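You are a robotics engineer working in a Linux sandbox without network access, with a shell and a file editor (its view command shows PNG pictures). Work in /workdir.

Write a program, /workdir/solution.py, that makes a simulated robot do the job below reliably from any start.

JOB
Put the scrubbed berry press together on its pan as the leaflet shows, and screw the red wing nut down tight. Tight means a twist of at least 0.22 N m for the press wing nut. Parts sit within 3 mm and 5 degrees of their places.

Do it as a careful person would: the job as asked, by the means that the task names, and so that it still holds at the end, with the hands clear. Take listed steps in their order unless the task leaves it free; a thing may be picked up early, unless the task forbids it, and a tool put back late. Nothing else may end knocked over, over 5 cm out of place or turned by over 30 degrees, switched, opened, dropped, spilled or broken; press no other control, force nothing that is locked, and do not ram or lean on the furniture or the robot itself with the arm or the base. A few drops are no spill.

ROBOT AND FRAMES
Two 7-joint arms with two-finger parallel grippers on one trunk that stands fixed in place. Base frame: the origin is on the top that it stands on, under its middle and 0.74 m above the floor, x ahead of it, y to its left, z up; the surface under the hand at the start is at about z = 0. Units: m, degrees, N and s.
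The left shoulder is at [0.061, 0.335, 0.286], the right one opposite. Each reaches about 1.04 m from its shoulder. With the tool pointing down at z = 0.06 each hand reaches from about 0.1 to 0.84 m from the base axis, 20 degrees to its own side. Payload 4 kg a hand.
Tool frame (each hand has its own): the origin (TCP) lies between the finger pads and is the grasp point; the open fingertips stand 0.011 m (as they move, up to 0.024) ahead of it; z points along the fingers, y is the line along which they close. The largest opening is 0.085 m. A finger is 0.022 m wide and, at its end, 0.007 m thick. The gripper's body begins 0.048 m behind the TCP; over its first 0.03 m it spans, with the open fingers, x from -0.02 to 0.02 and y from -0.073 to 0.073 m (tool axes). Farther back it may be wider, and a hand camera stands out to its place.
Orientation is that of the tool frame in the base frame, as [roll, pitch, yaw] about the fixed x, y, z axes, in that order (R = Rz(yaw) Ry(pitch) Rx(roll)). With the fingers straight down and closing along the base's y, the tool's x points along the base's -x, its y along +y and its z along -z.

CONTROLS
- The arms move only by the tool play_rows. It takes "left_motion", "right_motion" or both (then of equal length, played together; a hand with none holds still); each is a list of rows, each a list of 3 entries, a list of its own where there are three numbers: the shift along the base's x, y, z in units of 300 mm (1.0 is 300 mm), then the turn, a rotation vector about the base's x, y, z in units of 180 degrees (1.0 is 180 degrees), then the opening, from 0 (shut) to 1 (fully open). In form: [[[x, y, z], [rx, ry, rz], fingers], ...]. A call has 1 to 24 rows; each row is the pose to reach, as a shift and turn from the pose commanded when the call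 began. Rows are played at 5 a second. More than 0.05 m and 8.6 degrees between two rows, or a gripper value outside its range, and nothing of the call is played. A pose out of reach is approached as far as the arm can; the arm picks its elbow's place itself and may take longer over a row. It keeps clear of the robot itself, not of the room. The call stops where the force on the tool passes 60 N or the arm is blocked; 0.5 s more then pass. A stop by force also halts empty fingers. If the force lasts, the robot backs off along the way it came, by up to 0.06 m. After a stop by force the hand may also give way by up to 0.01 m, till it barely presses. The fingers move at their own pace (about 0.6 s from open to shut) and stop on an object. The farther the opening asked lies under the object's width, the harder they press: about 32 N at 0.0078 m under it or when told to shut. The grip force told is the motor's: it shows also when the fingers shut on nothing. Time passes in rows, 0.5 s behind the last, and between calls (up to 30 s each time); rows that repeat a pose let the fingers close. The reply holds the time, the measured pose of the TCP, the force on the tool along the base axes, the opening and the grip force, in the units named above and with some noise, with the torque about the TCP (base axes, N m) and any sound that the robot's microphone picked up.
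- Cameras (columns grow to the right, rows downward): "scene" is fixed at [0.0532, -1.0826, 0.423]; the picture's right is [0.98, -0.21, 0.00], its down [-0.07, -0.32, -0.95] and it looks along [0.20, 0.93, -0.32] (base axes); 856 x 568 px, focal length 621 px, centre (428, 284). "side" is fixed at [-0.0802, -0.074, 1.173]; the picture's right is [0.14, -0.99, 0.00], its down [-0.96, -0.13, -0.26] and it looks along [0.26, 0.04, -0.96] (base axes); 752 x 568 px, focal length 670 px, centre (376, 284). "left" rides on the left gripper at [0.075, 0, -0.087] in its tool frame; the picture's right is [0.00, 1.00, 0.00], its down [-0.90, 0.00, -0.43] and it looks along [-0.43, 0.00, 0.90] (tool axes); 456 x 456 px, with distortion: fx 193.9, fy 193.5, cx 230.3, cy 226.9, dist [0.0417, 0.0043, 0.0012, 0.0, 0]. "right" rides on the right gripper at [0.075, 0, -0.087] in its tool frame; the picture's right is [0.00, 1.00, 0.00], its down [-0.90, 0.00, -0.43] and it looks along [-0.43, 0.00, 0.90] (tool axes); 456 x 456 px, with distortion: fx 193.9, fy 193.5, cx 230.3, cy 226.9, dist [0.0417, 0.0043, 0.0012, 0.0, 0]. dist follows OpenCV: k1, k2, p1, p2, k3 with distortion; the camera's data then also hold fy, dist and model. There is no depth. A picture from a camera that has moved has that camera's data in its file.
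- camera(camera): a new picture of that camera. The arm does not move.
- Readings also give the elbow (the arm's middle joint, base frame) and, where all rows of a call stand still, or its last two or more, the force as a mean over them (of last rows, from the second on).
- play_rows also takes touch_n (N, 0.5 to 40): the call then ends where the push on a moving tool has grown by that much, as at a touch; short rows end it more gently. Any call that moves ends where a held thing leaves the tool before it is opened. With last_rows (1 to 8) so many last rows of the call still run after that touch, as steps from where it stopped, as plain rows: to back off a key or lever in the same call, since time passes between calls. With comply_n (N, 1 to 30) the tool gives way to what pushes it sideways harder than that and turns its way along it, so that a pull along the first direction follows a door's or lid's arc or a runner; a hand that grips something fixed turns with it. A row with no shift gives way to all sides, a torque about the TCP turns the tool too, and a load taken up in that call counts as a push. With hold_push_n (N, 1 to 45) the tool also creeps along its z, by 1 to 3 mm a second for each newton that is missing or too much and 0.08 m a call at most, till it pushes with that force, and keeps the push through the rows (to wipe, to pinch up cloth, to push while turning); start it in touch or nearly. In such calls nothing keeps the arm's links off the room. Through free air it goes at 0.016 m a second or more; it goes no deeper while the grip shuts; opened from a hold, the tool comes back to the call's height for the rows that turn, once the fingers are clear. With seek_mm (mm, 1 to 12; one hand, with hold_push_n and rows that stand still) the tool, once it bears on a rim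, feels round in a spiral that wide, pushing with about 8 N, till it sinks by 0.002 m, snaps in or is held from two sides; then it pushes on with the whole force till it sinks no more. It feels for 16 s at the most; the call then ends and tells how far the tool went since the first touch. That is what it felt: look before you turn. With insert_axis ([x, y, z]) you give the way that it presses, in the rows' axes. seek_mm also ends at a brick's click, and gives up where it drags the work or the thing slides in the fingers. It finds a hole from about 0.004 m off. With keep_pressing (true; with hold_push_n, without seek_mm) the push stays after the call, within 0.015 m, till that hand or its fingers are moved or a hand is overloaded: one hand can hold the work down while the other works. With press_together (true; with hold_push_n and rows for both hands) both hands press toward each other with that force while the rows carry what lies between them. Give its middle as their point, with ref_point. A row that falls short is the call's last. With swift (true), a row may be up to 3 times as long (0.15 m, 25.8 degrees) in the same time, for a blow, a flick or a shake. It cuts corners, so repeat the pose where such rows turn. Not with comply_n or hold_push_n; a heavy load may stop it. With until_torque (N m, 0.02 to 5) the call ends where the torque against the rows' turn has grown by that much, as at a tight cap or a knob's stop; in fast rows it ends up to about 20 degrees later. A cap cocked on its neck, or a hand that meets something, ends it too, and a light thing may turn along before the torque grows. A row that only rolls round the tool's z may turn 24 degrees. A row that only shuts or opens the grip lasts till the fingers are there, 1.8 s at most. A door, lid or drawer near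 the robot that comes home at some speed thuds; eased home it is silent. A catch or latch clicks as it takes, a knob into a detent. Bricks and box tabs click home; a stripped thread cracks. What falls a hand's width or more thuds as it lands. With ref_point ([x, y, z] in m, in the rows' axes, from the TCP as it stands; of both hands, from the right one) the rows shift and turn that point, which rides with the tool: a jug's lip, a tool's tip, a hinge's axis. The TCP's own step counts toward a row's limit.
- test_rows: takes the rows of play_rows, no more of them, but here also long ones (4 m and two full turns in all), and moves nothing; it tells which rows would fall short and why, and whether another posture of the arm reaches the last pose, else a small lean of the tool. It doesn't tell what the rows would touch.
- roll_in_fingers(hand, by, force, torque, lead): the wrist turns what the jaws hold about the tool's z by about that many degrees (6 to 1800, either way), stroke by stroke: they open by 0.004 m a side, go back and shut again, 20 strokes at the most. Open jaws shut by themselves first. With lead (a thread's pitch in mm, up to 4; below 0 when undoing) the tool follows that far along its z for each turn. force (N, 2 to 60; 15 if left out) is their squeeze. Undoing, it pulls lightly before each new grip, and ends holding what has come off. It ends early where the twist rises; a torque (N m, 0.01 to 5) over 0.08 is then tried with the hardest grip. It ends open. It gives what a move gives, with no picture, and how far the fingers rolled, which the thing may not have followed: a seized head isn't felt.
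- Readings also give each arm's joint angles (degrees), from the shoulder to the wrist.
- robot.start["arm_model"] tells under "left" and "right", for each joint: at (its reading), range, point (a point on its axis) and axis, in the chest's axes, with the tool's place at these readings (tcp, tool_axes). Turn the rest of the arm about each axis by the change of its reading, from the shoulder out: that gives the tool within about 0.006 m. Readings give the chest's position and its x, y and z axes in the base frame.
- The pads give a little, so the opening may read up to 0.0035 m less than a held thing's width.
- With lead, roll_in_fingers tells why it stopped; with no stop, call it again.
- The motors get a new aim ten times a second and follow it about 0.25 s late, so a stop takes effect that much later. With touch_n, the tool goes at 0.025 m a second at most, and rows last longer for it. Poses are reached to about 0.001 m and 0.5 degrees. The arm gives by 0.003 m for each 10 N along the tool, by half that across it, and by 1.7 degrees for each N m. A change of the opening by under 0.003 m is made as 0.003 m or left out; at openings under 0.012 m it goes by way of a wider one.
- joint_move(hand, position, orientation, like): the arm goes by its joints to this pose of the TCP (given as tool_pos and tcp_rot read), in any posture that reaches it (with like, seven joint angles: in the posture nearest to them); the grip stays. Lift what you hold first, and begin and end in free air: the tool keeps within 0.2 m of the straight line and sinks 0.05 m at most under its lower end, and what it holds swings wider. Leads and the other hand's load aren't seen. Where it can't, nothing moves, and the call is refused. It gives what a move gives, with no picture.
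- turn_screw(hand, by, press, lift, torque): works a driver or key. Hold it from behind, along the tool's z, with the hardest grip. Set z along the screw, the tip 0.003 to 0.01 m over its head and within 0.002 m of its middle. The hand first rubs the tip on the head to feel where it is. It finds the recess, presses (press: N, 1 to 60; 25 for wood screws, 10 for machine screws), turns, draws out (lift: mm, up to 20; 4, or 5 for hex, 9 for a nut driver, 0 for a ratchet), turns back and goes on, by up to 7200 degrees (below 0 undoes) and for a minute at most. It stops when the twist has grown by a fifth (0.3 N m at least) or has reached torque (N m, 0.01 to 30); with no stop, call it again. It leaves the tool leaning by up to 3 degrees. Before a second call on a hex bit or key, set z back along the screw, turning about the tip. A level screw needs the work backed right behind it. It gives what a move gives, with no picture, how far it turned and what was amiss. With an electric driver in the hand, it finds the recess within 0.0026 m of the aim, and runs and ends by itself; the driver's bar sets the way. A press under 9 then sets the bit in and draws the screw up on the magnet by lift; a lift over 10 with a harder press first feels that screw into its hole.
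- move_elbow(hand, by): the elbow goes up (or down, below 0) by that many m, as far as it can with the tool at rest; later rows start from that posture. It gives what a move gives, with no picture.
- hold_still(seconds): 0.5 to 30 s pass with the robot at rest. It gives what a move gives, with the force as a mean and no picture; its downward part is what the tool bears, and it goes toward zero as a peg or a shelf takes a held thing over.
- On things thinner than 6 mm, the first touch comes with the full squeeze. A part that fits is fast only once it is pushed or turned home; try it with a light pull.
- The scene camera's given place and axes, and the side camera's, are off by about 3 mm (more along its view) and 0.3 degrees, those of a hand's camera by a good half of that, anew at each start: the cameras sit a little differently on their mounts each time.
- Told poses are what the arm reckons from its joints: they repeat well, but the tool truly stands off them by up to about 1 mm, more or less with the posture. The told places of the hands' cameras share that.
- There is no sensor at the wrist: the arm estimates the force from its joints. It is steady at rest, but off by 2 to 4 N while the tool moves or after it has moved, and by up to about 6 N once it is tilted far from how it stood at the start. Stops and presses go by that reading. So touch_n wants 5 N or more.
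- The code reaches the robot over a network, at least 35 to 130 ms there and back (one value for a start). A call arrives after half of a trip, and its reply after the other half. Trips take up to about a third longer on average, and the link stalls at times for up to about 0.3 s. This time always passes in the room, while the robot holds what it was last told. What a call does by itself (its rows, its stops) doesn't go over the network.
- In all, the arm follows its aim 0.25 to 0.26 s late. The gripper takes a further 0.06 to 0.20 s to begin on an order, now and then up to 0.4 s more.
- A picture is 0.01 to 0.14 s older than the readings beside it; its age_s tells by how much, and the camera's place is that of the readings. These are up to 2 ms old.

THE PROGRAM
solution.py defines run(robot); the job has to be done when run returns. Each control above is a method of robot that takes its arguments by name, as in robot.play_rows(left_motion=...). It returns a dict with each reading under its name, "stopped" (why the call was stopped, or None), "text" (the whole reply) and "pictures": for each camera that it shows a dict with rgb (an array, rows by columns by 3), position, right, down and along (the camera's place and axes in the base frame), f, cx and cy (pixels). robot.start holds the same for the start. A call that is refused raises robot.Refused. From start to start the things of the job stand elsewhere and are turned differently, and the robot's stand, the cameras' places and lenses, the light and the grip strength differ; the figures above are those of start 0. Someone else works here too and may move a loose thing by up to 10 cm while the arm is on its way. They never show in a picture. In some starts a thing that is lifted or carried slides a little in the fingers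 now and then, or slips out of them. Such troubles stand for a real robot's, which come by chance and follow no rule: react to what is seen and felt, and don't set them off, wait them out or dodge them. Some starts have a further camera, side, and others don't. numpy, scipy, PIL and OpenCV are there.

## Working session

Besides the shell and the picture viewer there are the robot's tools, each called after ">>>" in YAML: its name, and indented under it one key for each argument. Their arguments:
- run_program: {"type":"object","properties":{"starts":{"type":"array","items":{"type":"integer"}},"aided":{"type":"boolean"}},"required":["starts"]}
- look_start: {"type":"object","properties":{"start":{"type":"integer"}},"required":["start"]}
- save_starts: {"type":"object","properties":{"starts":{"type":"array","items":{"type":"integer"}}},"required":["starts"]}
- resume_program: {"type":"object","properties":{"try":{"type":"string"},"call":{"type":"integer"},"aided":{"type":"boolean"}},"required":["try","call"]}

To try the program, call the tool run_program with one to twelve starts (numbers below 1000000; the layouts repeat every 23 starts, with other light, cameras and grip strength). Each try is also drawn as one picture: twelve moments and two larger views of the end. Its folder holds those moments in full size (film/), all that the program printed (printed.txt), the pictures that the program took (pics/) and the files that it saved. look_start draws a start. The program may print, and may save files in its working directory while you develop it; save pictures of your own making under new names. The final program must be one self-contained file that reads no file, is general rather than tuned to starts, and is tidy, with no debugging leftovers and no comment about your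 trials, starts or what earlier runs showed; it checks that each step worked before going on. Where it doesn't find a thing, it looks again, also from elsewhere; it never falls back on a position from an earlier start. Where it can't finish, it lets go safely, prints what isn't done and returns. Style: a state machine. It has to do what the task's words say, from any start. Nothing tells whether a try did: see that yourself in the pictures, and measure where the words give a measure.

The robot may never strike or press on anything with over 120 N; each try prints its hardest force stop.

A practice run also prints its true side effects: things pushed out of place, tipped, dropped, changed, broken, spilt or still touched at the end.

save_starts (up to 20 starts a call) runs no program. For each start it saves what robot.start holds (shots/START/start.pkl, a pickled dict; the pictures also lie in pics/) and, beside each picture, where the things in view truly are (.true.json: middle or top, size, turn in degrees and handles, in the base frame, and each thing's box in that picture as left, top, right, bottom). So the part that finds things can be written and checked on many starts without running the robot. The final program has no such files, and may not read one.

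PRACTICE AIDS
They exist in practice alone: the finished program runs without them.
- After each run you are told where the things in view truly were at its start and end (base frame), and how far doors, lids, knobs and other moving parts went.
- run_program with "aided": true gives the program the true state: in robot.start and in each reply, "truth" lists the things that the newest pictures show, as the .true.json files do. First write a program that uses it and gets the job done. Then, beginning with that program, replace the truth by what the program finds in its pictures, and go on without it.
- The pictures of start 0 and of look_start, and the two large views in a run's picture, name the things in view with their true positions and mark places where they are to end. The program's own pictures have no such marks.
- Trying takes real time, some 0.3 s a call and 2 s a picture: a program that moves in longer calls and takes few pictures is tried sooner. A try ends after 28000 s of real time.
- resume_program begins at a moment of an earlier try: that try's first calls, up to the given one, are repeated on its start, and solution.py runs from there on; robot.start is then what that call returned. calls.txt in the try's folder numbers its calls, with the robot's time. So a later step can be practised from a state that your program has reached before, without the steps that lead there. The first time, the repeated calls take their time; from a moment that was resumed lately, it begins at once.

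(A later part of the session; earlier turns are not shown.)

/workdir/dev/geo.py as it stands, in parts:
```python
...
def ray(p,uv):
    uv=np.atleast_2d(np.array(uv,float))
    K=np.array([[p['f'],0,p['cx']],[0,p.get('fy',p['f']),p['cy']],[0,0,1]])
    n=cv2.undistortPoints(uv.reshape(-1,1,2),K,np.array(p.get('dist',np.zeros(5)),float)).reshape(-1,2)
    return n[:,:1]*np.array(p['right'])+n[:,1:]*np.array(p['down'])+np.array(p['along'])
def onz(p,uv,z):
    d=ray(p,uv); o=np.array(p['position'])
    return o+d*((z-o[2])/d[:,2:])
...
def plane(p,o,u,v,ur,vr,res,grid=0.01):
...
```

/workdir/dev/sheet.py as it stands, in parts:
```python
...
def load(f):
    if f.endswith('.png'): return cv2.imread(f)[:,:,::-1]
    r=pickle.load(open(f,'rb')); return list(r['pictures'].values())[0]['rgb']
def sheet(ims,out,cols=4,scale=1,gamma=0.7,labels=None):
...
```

View /workdir/start0/pics/000_side.png

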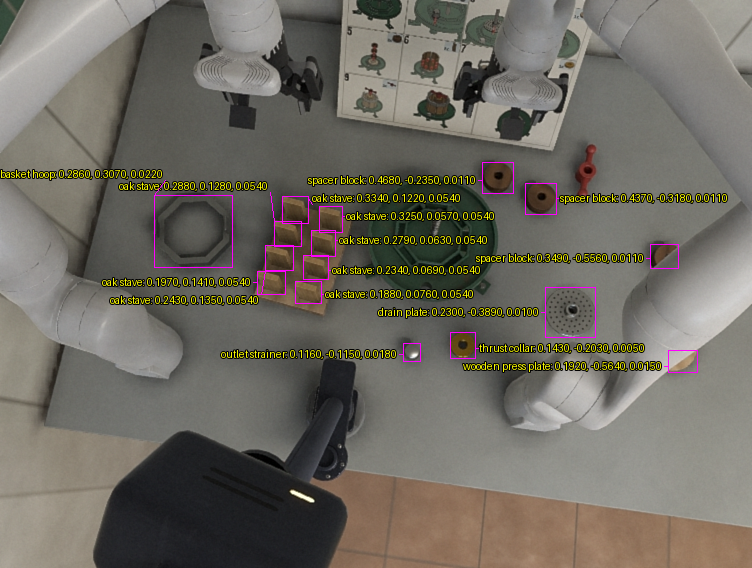

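View /workdir/start0/pics/000_scene.png

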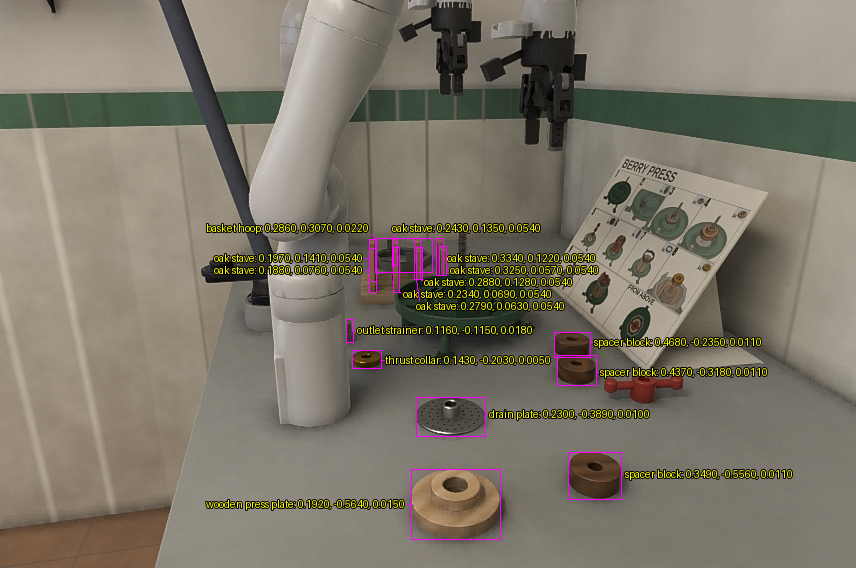

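```bash
cd /workdir; cat dev/common.py dev/sheet.py dev/geo.py; ls runs/005_start0 runs/005_start0/pics | head -80; ls v; ls shots/0 shots/0/pics; cat shots/0/pics/*left*.true.json | head -80
```

```text
import sys,pickle,glob,json,time,os
sys.path.insert(0,'/workdir/dev')
exec(''.join(open(f).read() for f in sorted(glob.glob('/workdir/src/*.py'))),globals())
from sheet import sheet
from geo import ld,plane,ortho,onz
np.set_printoptions(precision=4,suppress=True,linewidth=200)
def overlay(view,bodies,scale=3,crop=None,others=(),col=(0,255,255)):
    im=cv2.resize(np.clip(view.image,0,255).astype(np.uint8),None,fx=scale,fy=scale,interpolation=cv2.INTER_CUBIC)
    m=cv2.resize(view.clear,None,fx=scale,fy=scale)<0.5; im[m,2]=np.minimum(255,im[m,2].astype(int)+40)
    for b in bodies:
        e=b.visible_edges(view,[o for o in others if o is not b])
        for u in view.project(apply(b.pose,e[:,:3])): cv2.circle(im,tuple(((u+.5)*scale-.5).round().astype(int).tolist()),1 if scale>2 else 0,col,-1)
    if crop:
        c=(view.project(bodies[0].middle)*scale).astype(int); h=crop*scale//2
        im=np.pad(im,((2*h,2*h),(2*h,2*h),(0,0))); c=np.clip(c,-h,456*scale+h)+2*h; im=im[c[1]-h:c[1]+h,c[0]-h:c[0]+h]
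    return im
import sys,pickle,cv2,numpy as np
def load(f):
    if f.endswith('.png'): return cv2.imread(f)[:,:,::-1]
    r=pickle.load(open(f,'rb')); return list(r['pictures'].values())[0]['rgb']
def sheet(ims,out,cols=4,scale=1,gamma=0.7,labels=None):
    L=[]
    for i,im in enumerate(ims):
        im=(255*(im/255.)**gamma).astype(np.uint8)
        im=cv2.resize(im,None,fx=scale,fy=scale,interpolation=cv2.INTER_CUBIC if scale>=1 else cv2.INTER_AREA)
        if L and im.shape!=L[0].shape: im=cv2.resize(im,L[0].shape[1::-1])
        cv2.putText(im,str(labels[i] if labels else i),(5,20),0,0.6,(255,255,0),2); L.append(im)
    while len(L)%cols: L.append(0*L[0])
    cv2.imwrite(out,np.vstack([np.hstack(L[i:i+cols]) for i in range(0,len(L),cols)])[:,:,::-1])
if __name__=='__main__':
    sheet([load(f) for f in sys.argv[4:]],sys.argv[1],int(sys.argv[2]),float(sys.argv[3]),labels=[f.split('/')[-1][:-4] for f in sys.argv[4:]])
import numpy as np, cv2, pickle, json
def ray(p,uv):
    uv=np.atleast_2d(np.array(uv,float))
    K=np.array([[p['f'],0,p['cx']],[0,p.get('fy',p['f']),p['cy']],[0,0,1]])
    n=cv2.undistortPoints(uv.reshape(-1,1,2),K,np.array(p.get('dist',np.zeros(5)),float)).reshape(-1,2)
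    return n[:,:1]*np.array(p['right'])+n[:,1:]*np.array(p['down'])+np.array(p['along'])
def onz(p,uv,z):
    d=ray(p,uv); o=np.array(p['position'])
    return o+d*((z-o[2])/d[:,2:])
def proj(p,X):
    X=np.atleast_2d(X)-np.array(p['position'])
    c=X@np.array([p['right'],p['down'],p['along']]).T
    K=np.array([[p['f'],0,p['cx']],[0,p.get('fy',p['f']),p['cy']],[0,0,1]])
    return cv2.projectPoints(c.reshape(-1,1,3),np.zeros(3),np.zeros(3),K,np.array(p.get('dist',np.zeros(5)),float))[0].reshape(-1,2)
def tri(obs):
    A=np.zeros((3,3));b=np.zeros(3)
    for p,uv in obs:
        d=ray(p,uv)[0];d/=np.linalg.norm(d);M=np.eye(3)-np.outer(d,d)
        A+=M;b+=M@np.array(p['position'])
    return np.linalg.solve(A,b)
def ortho(p,c,half,res,yaw=0):
    n=int(2*half/res); g=(np.arange(n)-(n-1)/2)*res
    a,b=np.meshgrid(g,-g); cs,sn=np.cos(np.radians(yaw)),np.sin(np.radians(yaw))
    X=np.stack([c[0]+a*cs-b*sn,c[1]+a*sn+b*cs,c[2]+0*a],-1)
    uv=proj(p,X.reshape(-1,3)).reshape(n,n,2).astype(np.float32)
    return cv2.remap(p['rgb'],uv[...,0],uv[...,1],cv2.INTER_CUBIC)
def ld(f):
    r=pickle.load(open(f,'rb')); return list(r['pictures'].values())[0]
def plane(p,o,u,v,ur,vr,res,grid=0.01):
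    a,b=np.meshgrid(np.arange(ur[0],ur[1]-1e-9,res)+res/2,np.arange(vr[1],vr[0]+1e-9,-res)-res/2)
    X=np.array(o)+a[...,None]*np.array(u)+b[...,None]*np.array(v)
    uv=proj(p,X.reshape(-1,3)).reshape(*a.shape,2).astype(np.float32)
    im=cv2.remap(p['rgb'],uv[...,0],uv[...,1],cv2.INTER_CUBIC)
    if grid:
        for i in np.arange(np.ceil(ur[0]/grid),ur[1]/grid):
            for j in np.arange(np.ceil(vr[0]/grid),vr[1]/grid):
                cv2.circle(im,(int((i*grid-ur[0])/res),int((vr[1]-j*grid)/res)),2 if (i==0 or j==0) else 1,(0,255,255) if (i%5 and j%5) else (255,0,255),-1)
    return im
runs/005_start0:
calls.txt
film.png
leaf_000_right.pkl
leaf_001_right.pkl
leaf_002_right.pkl
leaf_003_right.pkl
leaf_004_right.pkl
leaf_005_right.pkl
leaf_006_right.pkl
leaf_007_right.pkl
leaf_008_right.pkl
leaf_009_right.pkl
leaf_010_right.pkl
leaf_011_right.pkl
pan_012_right.pkl
pan_013_right.pkl
pan_014_right.pkl
pan_015_right.pkl
pan_016_right.pkl
pan_017_right.pkl
pan_018_right.pkl
pan_019_right.pkl
pan_020_right.pkl
pan_021_right.pkl
pan_022_right.pkl
pan_023_right.pkl
printed.txt
solution.py
a.png
b.png
leaf.png
scene0.png
scene1.png
scene2.png
scene3.png
side0.png
side1.png
side2.png
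side3.png
shots/0:
pics
start.pkl

shots/0/pics:
000_left.json
000_left.png
000_left.true.json
000_right.json
000_right.png
000_right.true.json
000_scene.json
000_scene.png
000_scene.true.json
000_side.json
000_side.png
000_side.true.json
{"time_s": 0.0, "things": [{"name": "outlet strainer", "centre": [0.116, -0.115, 0.018], "size": [0.029, 0.029, 0.036], "yaw": -11.0, "tilt": 0, "foot_top_z": [0.0, 0.036], "box": [72, 3, 102, 35]}, {"name": "drain plate", "centre": [0.23, -0.389, 0.01], "size": [0.09, 0.09, 0.02], "yaw": -20.0, "tilt": 0, "foot_top_z": [0.0, 0.02]}, {"name": "wooden press plate", "centre": [0.192, -0.564, 0.015], "size": [0.09, 0.09, 0.03], "yaw": 39.0, "tilt": 0, "foot_top_z": [0.0, 0.03]}, {"name": "spacer block", "centre": [0.468, -0.235, 0.011], "size": [0.054, 0.054, 0.022], "yaw": -9.0, "tilt": 0, "foot_top_z": [0.0, 0.022], "box": [75, 203, 104, 225]}, {"name": "spacer block", "centre": [0.437, -0.318, 0.011], "size": [0.054, 0.054, 0.022], "yaw": -116.0, "tilt": 0, "foot_top_z": [0.0, 0.022], "box": [33, 190, 66, 214]}, {"name": "spacer block", "centre": [0.349, -0.556, 0.011], "size": [0.054, 0.054, 0.022], "yaw": -2.0, "tilt": 0, "foot_top_z": [0.0, 0.022]}, {"name": "thrust collar", "centre": [0.143, -0.203, 0.005], "size": [0.044, 0.044, 0.01], "yaw": 23.0, "tilt": 0, "foot_top_z": [0.0, 0.01], "box": [29, 23, 64, 61]}, {"name": "oak stave", "centre": [0.197, 0.141, 0.054], "size": [0.036, 0.01, 0.095], "yaw": -98.0, "tilt": 0, "foot_top_z": [0.006, 0.101], "box": [231, 66, 255, 90]}, {"name": "oak stave", "centre": [0.243, 0.135, 0.054], "size": [0.036, 0.01, 0.095], "yaw": -98.0, "tilt": 0, "foot_top_z": [0.006, 0.101], "box": [227, 103, 249, 118]}, {"name": "oak stave", "centre": [0.288, 0.128, 0.054], "size": [0.036, 0.01, 0.095], "yaw":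 -98.0, "tilt": 0, "foot_top_z": [0.006, 0.101], "box": [224, 135, 245, 143]}, {"name": "oak stave", "centre": [0.334, 0.122, 0.054], "size": [0.036, 0.01, 0.095], "yaw": -98.0, "tilt": 0, "foot_top_z": [0.006, 0.101], "box": [221, 157, 240, 170]}, {"name": "oak stave", "centre": [0.188, 0.076, 0.054], "size": [0.036, 0.01, 0.095], "yaw": -98.0, "tilt": 0, "foot_top_z": [0.006, 0.101], "box": [188, 58, 216, 84]}, {"name": "oak stave", "centre": [0.234, 0.069, 0.054], "size": [0.036, 0.01, 0.095], "yaw": -98.0, "tilt": 0, "foot_top_z": [0.006, 0.101], "box": [187, 96, 214, 112]}, {"name": "oak stave", "centre": [0.279, 0.063, 0.054], "size": [0.036, 0.01, 0.095], "yaw": -98.0, "tilt": 0, "foot_top_z": [0.006, 0.101], "box": [186, 128, 212, 138]}, {"name": "oak stave", "centre": [0.325, 0.057, 0.054], "size": [0.036, 0.01, 0.095], "yaw": -98.0, "tilt": 0, "foot_top_z": [0.006, 0.101], "box": [186, 152, 210, 165]}, {"name": "basket hoop", "centre": [0.286, 0.307, 0.022], "size": [0.13, 0.13, 0.044], "yaw": -79.0, "tilt": 0, "foot_top_z": [0.0, 0.044], "box": [283, 96, 359, 170]}]}ls: cannot access 'runs/005_start0/pics': No such file or directory
```

View /workdir/v/leaf.png

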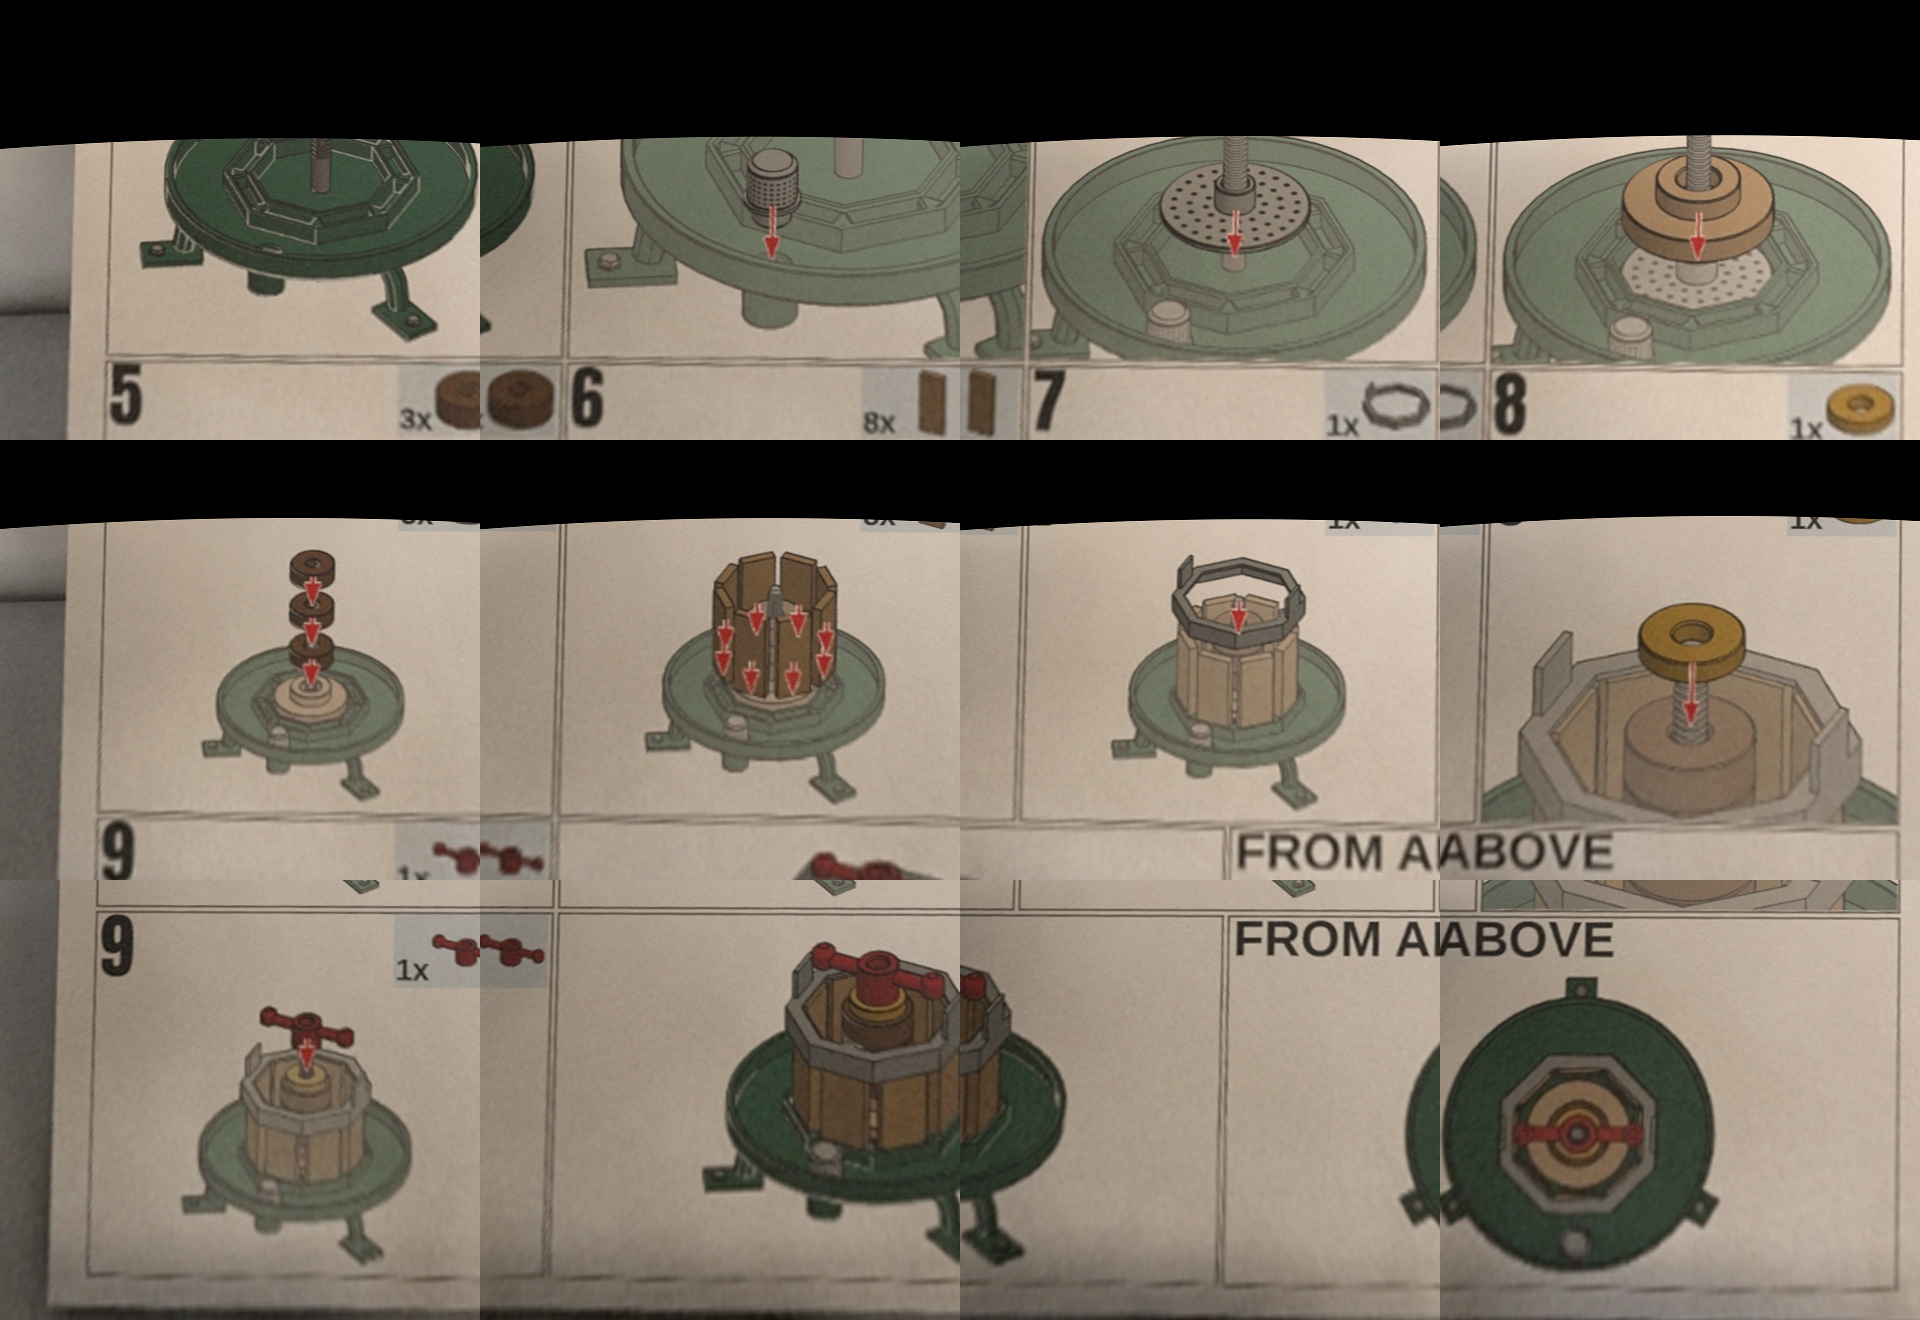

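```bash
cd /workdir; python3 - <<'E'
import json,glob,pickle,numpy as np
for s in range(23):
    t=json.load(open(f'shots/{s}/pics/000_left.true.json'))['things']
    st=pickle.load(open(f'shots/{s}/start.pkl','rb'))
    d={}
    for x in t: d.setdefault(x['name'].split()[-2 if x['name'].endswith('plate') else -1],[]).append(x)
    r=np.mean([x['centre'] for x in d['stave']],0)
    print(s,list(st['pictures'])[1:2], 'rack(%.2f,%.2f,%d)'%(r[0],r[1],d['stave'][0]['yaw']),' '.join('%s(%.2f,%.2f)'%(k[:5],*x['centre'][:2]) for k,v in d.items() if k!='stave' for x in v), 'L',np.round(st['left_tool_pos'],2),'R',np.round(st['right_tool_pos'],2))
E
```

```text
0 ['right'] rack(0.26,0.10,-98) strai(0.12,-0.12) drain(0.23,-0.39) press(0.19,-0.56) block(0.47,-0.23) block(0.44,-0.32) block(0.35,-0.56) colla(0.14,-0.20) hoop(0.29,0.31) L [0.36 0.12 0.39] R [ 0.42 -0.19  0.33]
1 ['right'] rack(0.19,0.07,-91) strai(0.20,-0.27) drain(0.26,-0.41) press(0.23,-0.57) block(0.50,-0.35) block(0.44,-0.19) block(0.33,-0.29) colla(0.58,-0.35) hoop(0.37,0.34) L [0.45 0.07 0.42] R [ 0.38 -0.26  0.34]
2 ['right'] rack(0.38,0.36,-89) strai(0.13,0.28) drain(0.20,-0.10) press(0.30,-0.23) block(0.14,0.03) block(0.32,-0.11) block(0.34,0.01) colla(0.13,-0.22) hoop(0.34,0.60) L [0.39 0.6  0.37] R [0.38 0.02 0.3 ]
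3 ['right'] rack(0.40,0.17,-76) strai(0.44,-0.31) drain(0.15,-0.01) press(0.27,-0.28) block(0.45,-0.16) block(0.10,-0.13) block(0.34,-0.52) colla(0.19,-0.17) hoop(0.31,0.39) L [0.42 0.18 0.35] R [ 0.43 -0.16  0.34]
4 ['right'] rack(0.39,0.34,-122) strai(0.28,-0.15) drain(0.12,-0.12) press(0.38,-0.18) block(0.47,0.01) block(0.10,0.06) block(0.65,-0.04) colla(0.28,-0.00) hoop(0.20,0.58) L [0.39 0.43 0.33] R [0.45 0.08 0.3 ]
5 ['right'] rack(0.40,0.28,-92) strai(0.48,0.06) drain(0.06,-0.20) press(0.37,-0.35) block(0.33,-0.19) block(0.19,0.00) block(0.23,-0.10) colla(0.42,-0.11) hoop(0.21,0.55) L [0.49 0.47 0.33] R [ 0.38 -0.    0.39]
6 ['right'] rack(0.24,0.26,-84) strai(0.04,-0.17) drain(0.28,-0.12) press(0.22,-0.33) block(0.07,0.08) block(0.33,-0.34) block(0.44,-0.11) colla(0.41,-0.27) hoop(0.33,0.44) L [0.49 0.42 0.35] R [ 0.46 -0.02  0.37]
7 ['right'] rack(0.37,0.10,-83) strai(0.28,-0.23) drain(0.14,-0.20) press(0.14,-0.47) block(0.15,0.07) block(0.44,-0.18) block(0.46,-0.36) colla(0.25,-0.31) hoop(0.33,0.39) L [0.43 0.16 0.35] R [ 0.35 -0.13  0.39]
8 ['right'] rack(0.20,0.22,-89) strai(0.20,-0.15) drain(0.16,-0.05) press(0.35,-0.44) block(0.47,-0.11) block(0.52,-0.23) block(0.43,0.07) colla(0.41,-0.29) hoop(0.43,0.35) L [0.42 0.19 0.37] R [ 0.43 -0.16  0.37]
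9 ['right'] rack(0.24,0.12,-73) strai(0.29,-0.41) drain(0.28,-0.28) press(0.59,-0.31) block(0.47,-0.49) block(0.14,-0.20) block(0.30,-0.60) colla(0.43,-0.21) hoop(0.36,0.32) L [0.37 0.07 0.35] R [ 0.37 -0.28  0.38]
10 ['right'] rack(0.24,0.18,-91) strai(0.15,0.05) drain(0.17,-0.16) press(0.24,-0.56) block(0.55,-0.33) block(0.30,-0.36) block(0.19,-0.38) colla(0.43,-0.47) hoop(0.40,0.33) L [0.35 0.14 0.37] R [ 0.43 -0.17  0.37]
11 ['right'] rack(0.21,0.08,-75) strai(0.45,-0.14) drain(0.18,-0.31) press(0.41,-0.54) block(0.10,-0.07) block(0.21,-0.51) block(0.32,-0.40) colla(0.32,-0.25) hoop(0.36,0.27) L [0.45 0.11 0.33] R [ 0.4  -0.22  0.38]
12 ['right'] rack(0.31,0.16,-117) strai(0.17,-0.16) drain(0.34,-0.30) press(0.24,-0.47) block(0.44,-0.12) block(0.10,-0.04) block(0.22,-0.31) colla(0.52,-0.47) hoop(0.27,0.42) L [0.35 0.15 0.41] R [ 0.34 -0.15  0.42]
13 ['right'] rack(0.28,0.29,-99) strai(0.31,-0.18) drain(0.11,-0.04) press(0.45,-0.37) block(0.44,-0.02) block(0.36,-0.25) block(0.54,-0.18) colla(0.46,-0.17) hoop(0.25,0.49) L [0.44 0.42 0.41] R [ 0.37 -0.04  0.4 ]
14 ['right'] rack(0.18,0.21,-88) strai(0.40,-0.22) drain(0.19,-0.23) press(0.27,-0.45) block(0.41,-0.29) block(0.57,-0.28) block(0.12,-0.08) colla(0.37,-0.48) hoop(0.39,0.41) L [0.35 0.13 0.43] R [ 0.41 -0.21  0.36]
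15 ['right'] rack(0.32,0.21,-91) strai(0.17,0.13) drain(0.15,-0.03) press(0.20,-0.41) block(0.15,-0.22) block(0.37,-0.50) block(0.47,-0.29) colla(0.36,-0.23) hoop(0.27,0.44) L [0.37 0.28 0.4 ] R [ 0.45 -0.08  0.32]
16 ['right'] rack(0.25,0.20,-90) strai(0.20,-0.39) drain(0.29,-0.29) press(0.32,-0.48) block(0.17,-0.04) block(0.49,-0.28) block(0.11,-0.12) colla(0.46,-0.19) hoop(0.25,0.39) L [0.32 0.2  0.4 ] R [ 0.36 -0.12  0.37]
17 ['right'] rack(0.37,0.39,-82) strai(0.14,0.12) drain(0.13,-0.00) press(0.14,-0.21) block(0.28,-0.01) block(0.42,-0.00) block(0.28,-0.11) colla(0.40,-0.18) hoop(0.33,0.58) L [0.3  0.45 0.41] R [0.37 0.05 0.3 ]
18 ['right'] rack(0.36,0.21,-89) strai(0.32,-0.28) drain(0.12,0.04) press(0.41,-0.44) block(0.39,-0.21) block(0.22,-0.22) block(0.54,-0.31) colla(0.52,-0.43) hoop(0.47,0.40) L [0.42 0.19 0.38] R [ 0.4  -0.23  0.36]
19 ['right'] rack(0.26,0.41,-91) strai(0.20,0.07) drain(0.09,-0.12) press(0.23,-0.28) block(0.63,-0.14) block(0.49,0.01) block(0.13,0.17) colla(0.41,-0.19) hoop(0.27,0.60) L [0.35 0.51 0.37] R [0.37 0.05 0.36]
20 ['right'] rack(0.34,0.36,-94) strai(0.26,-0.20) drain(0.15,-0.04) press(0.16,-0.18) block(0.28,-0.03) block(0.43,-0.00) block(0.39,-0.21) colla(0.53,-0.12) hoop(0.42,0.62) L [0.31 0.34 0.42] R [0.38 0.   0.3 ]
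21 ['right'] rack(0.35,0.29,-86) strai(0.11,0.03) drain(0.36,-0.39) press(0.16,-0.22) block(0.21,-0.42) block(0.60,-0.36) block(0.15,-0.08) colla(0.36,-0.21) hoop(0.42,0.46) L [0.3  0.23 0.42] R [ 0.46 -0.07  0.38]
22 ['right'] rack(0.21,0.11,-66) strai(0.46,-0.15) drain(0.16,-0.24) press(0.18,-0.47) block(0.33,-0.43) block(0.21,-0.34) block(0.39,-0.22) colla(0.34,-0.32) hoop(0.37,0.34) L [0.36 0.1  0.43] R [ 0.29 -0.23  0.42]
```

```bash
cd /workdir; python3 - <<'E'
import sys; sys.path.insert(0,'dev')
from common import *
ims=[];lab=[]
for s in range(23):
    st=pickle.load(open(f'shots/{s}/start.pkl','rb'))
    if 'side' in st['pictures']:
        p=st['pictures']['side']
        im=plane(p,(0,0,0),(0,-1,0),(1,0,0),(-0.9,0.8),(-0.1,0.95),0.0035,grid=0.1)
        ims.append(im);lab.append(s)
print(lab)
sheet(ims[:16],'v/a.png',4,1,labels=lab[:16])
E
```

```text
[0, 1, 2, 3, 4, 5, 6, 7, 8, 9, 10, 11, 12, 13, 14, 15, 16, 17, 18, 19, 20, 21, 22]
```

View /workdir/v/a.png

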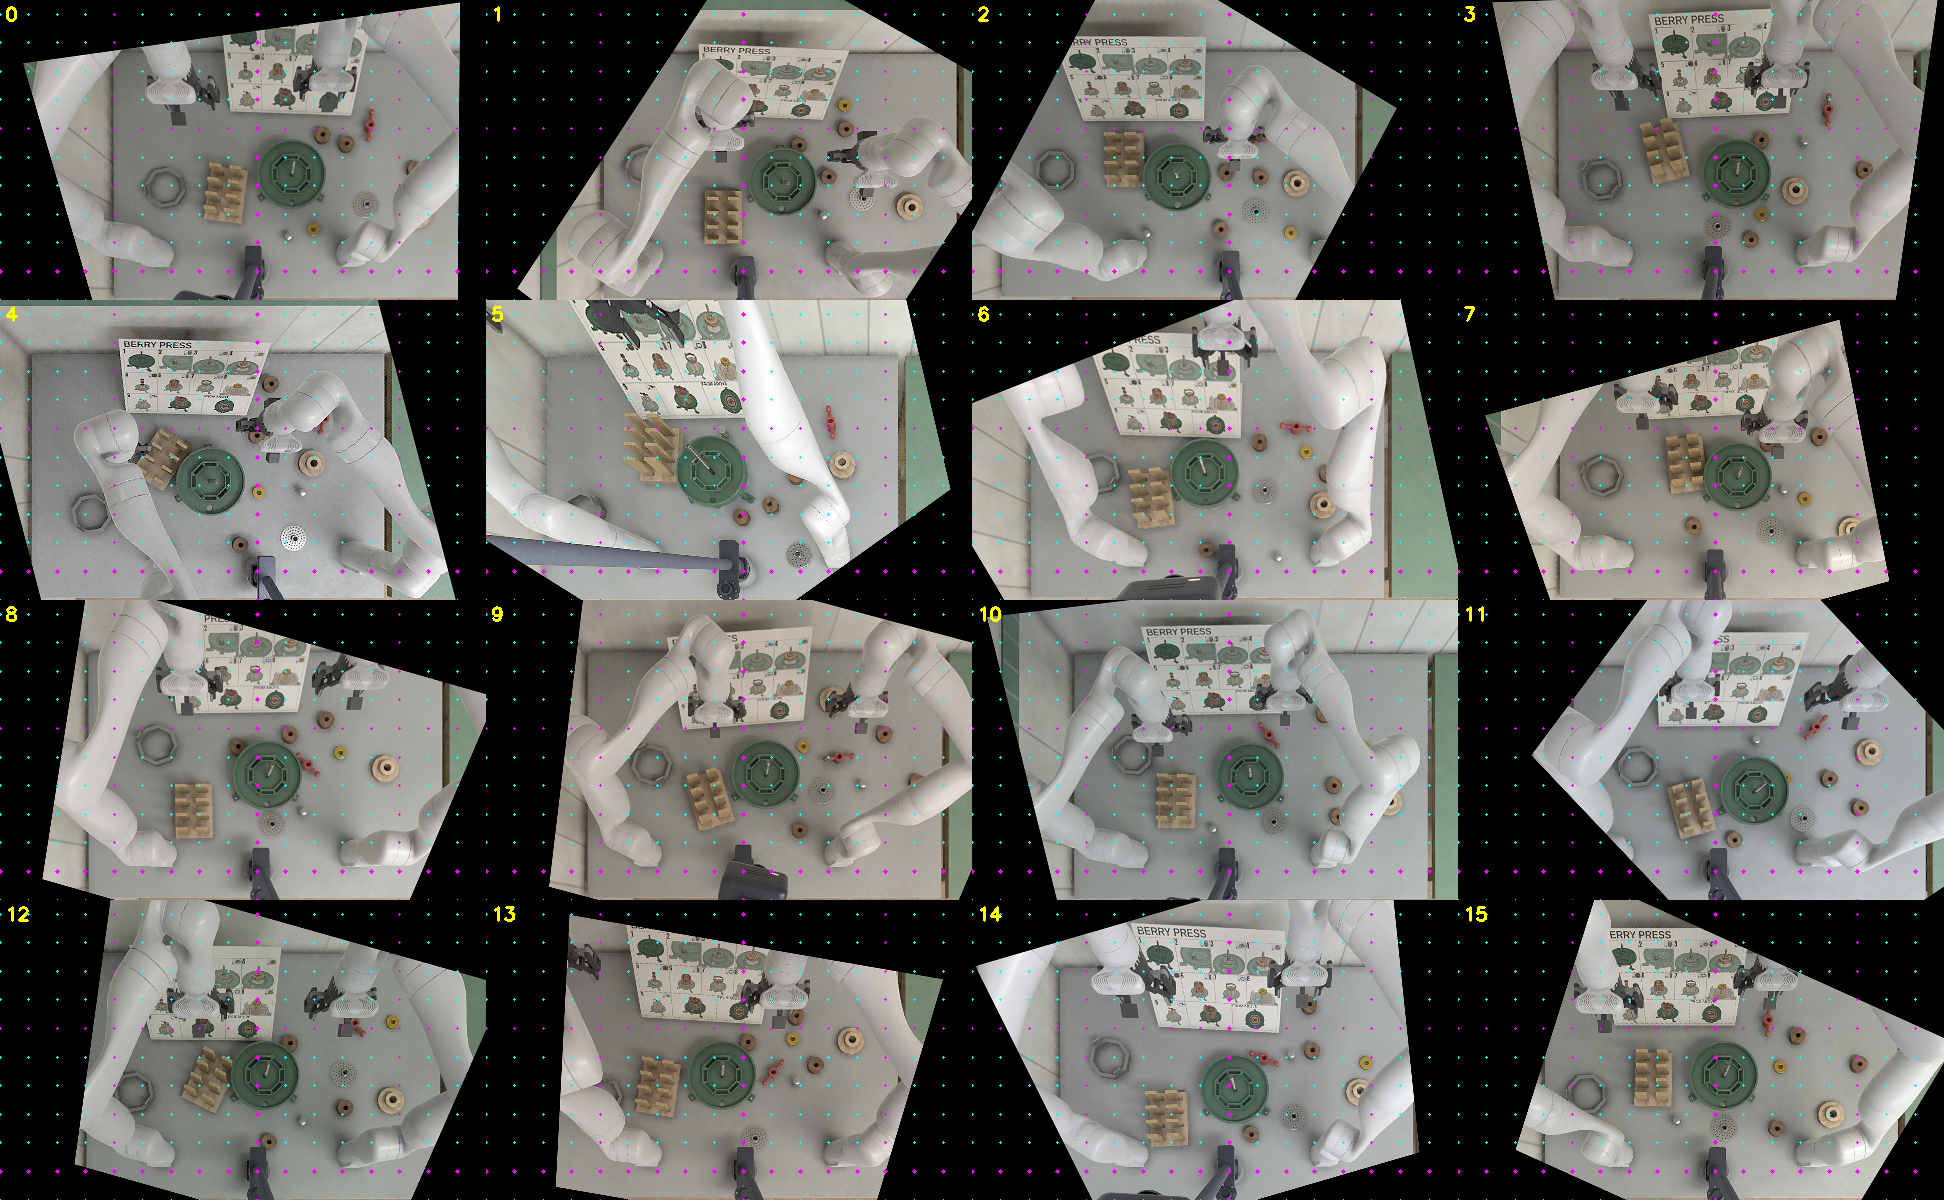

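```bash
cd /workdir; python3 - <<'E'
import sys; sys.path.insert(0,'dev')
from common import *
ims=[];lab=[]
for s in [0,1,4,5,10,11]:
    st=pickle.load(open(f'shots/{s}/start.pkl','rb'))
    p=st['pictures']['scene']; print(s,np.round(p['position'],2))
    ims.append(cv2.resize(p['rgb'],(856,568)));lab.append(s)
sheet(ims,'v/a.png',2,1,labels=lab)
E
```

```text
0 [ 0.05 -1.08  0.42]
1 [-0.65 -1.13  0.67]
4 [-0.08 -1.05  0.42]
5 [ 0.29 -0.9   0.39]
10 [ 0.26 -1.02  0.62]
11 [ 0.53 -1.02  0.61]
```

View /workdir/v/a.png

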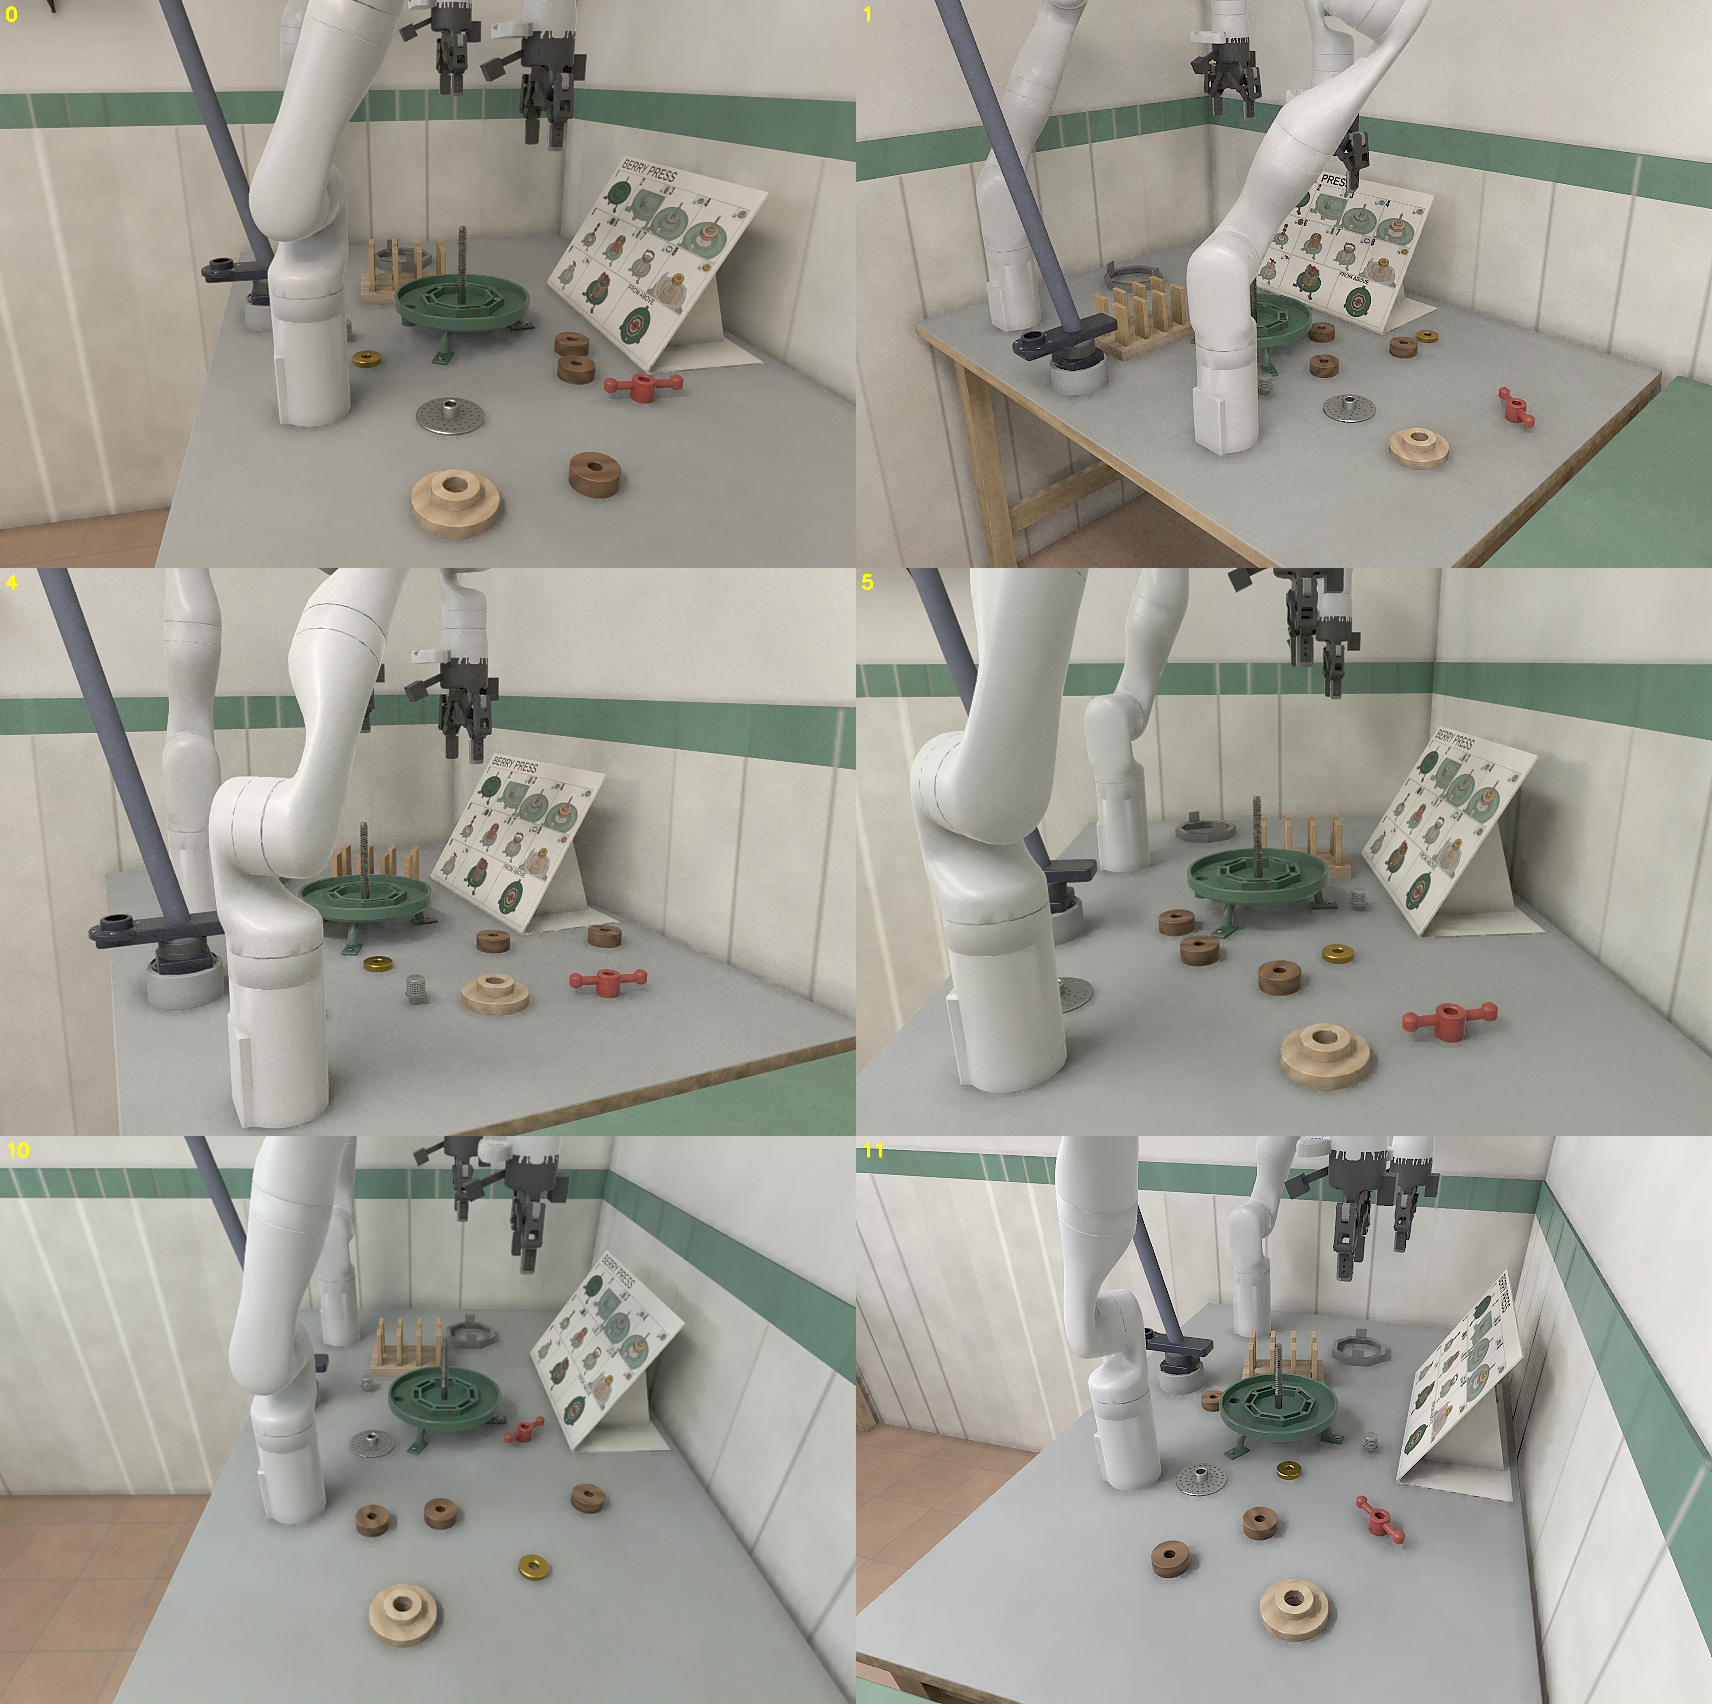

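```bash
cd /workdir; python3 - <<'E'
import sys; sys.path.insert(0,'dev')
from common import *
from geo import ray
for s,px,corner in [(0,[(10,529),(160,507)],(565,130)),(10,[(10,359),(200,357)],(608,40)),(11,[(60,290),(250,320)],(688,50))]:
    st=pickle.load(open(f'shots/{s}/start.pkl','rb'))
    p=st['pictures']['scene']; k=p['rgb'].shape[1]/856; print(p['rgb'].shape)
    w=onz(p,np.array(px)*k,-0.74); print(s,w)
    d=ray(p,np.array(corner)*k)[0]; o=np.array(p['position']); print(' corner',o+d*(w[:,1].mean()-o[1])/d[1])
E
sed -n 1,200p dev/xlib.py
```

```text
(568, 856, 3)
0 [[-0.7578  0.4885 -0.74  ]
 [-0.3807  0.4986 -0.74  ]]
 corner [0.7632 0.4935 0.276 ]
(568, 856, 3)
10 [[-1.2713  0.5916 -0.74  ]
 [-0.5614  0.5867 -0.74  ]]
 corner [0.7918 0.5892 0.3619]
(568, 856, 3)
11 [[-1.6086  0.5342 -0.74  ]
 [-0.6818  0.5675 -0.74  ]]
 corner [0.7333 0.5509 0.3633]
import numpy as np, pickle, time, os
from scipy.spatial.transform import Rotation as Rot
DOWN=np.diag([-1.,1,-1])
def rz(a): return Rot.from_euler('z',a,degrees=True).as_matrix()
def ry(a): return Rot.from_euler('y',a,degrees=True).as_matrix()
def rx(a): return Rot.from_euler('x',a,degrees=True).as_matrix()
class X:
    def __init__(s,robot):
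        s.r=robot; s.last=robot.start; s.n=0
        s.p={};s.R={};s.g={}
        for h in('left','right'):
            s.sync(h); s.g[h]=min(1,s.last[h+'_gripper_width']/0.085)
    def pose(s,h):
        return np.array(s.last[h+'_tool_pos']),Rot.from_euler('xyz',s.last[h+'_tcp_rot'],degrees=True).as_matrix()
    def sync(s,h): s.p[h],s.R[h]=s.pose(h)
    def show(s,h,tag=''):
        l=s.last
        print(tag,'t',l['time_s'],l[h+'_tool_pos'],l[h+'_tcp_rot'],'F',l[h+'_wrist_force'],'T',l[h+'_ft_torque'],'w',l[h+'_gripper_width'],l[h+'_grip_force'],l[h+'_joint angles'],l['stopped'])
    def move(s,h,p=None,R=None,g=None,step=0.04,astep=8,n=None,hold=0,quiet=False,**kw):
        p=s.p[h] if p is None else np.array(p,float); R=s.R[h] if R is None else R
        if g is not None: s.g[h]=g
        d=p-s.p[h]; w=Rot.from_matrix(R@s.R[h].T).as_rotvec(degrees=True)
        N=n or max(1,int(np.ceil(max(np.linalg.norm(d)/step,np.linalg.norm(w)/astep))))
        k=0
        while k<N:
            m=min(24-hold,N-k)
            rows=[[(d*i/N/0.3).tolist(),(w*i/N/180).tolist(),s.g[h]] for i in range(1,m+1)]
            k+=m
            if k==N: rows+=[rows[-1]]*hold
            s.last=s.r.play_rows(**{h+'_motion':rows},**kw)
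            if s.last['stopped']:
                s.sync(h); s.show(h,'STOP'); return s.last
        s.p[h]=p; s.R[h]=R
        if kw.get('hold_push_n') or kw.get('comply_n'): s.sync(h)
        pm,Rm=s.pose(h)
        if np.linalg.norm(pm-s.p[h])>0.012 or Rot.from_matrix(Rm@s.R[h].T).magnitude()>0.06:
            print('SHORT',[l for l in s.last['text'].split('\n') if 'reach' in l]); s.sync(h)
        if not quiet: s.show(h,'move '+str(np.round(p,4)))
        return s.last
    def jmove(s,h,p,R,like=None):
        kw={} if like is None else {'like':like}
        s.last=s.r.joint_move(hand=h,position=list(map(float,p)),orientation=Rot.from_matrix(R).as_euler('xyz',degrees=True).tolist(),**kw)
        s.p[h]=np.array(p,float);s.R[h]=R
        s.show(h,'jmove '+str(np.round(p,4)))
    def shot(s,c,name=None):
        r=s.r.camera(camera=c)
        pickle.dump(r,open(f'{name or "shot"}_{s.n:03d}_{c}.pkl','wb')); s.n+=1
        return r['pictures'][c]
```

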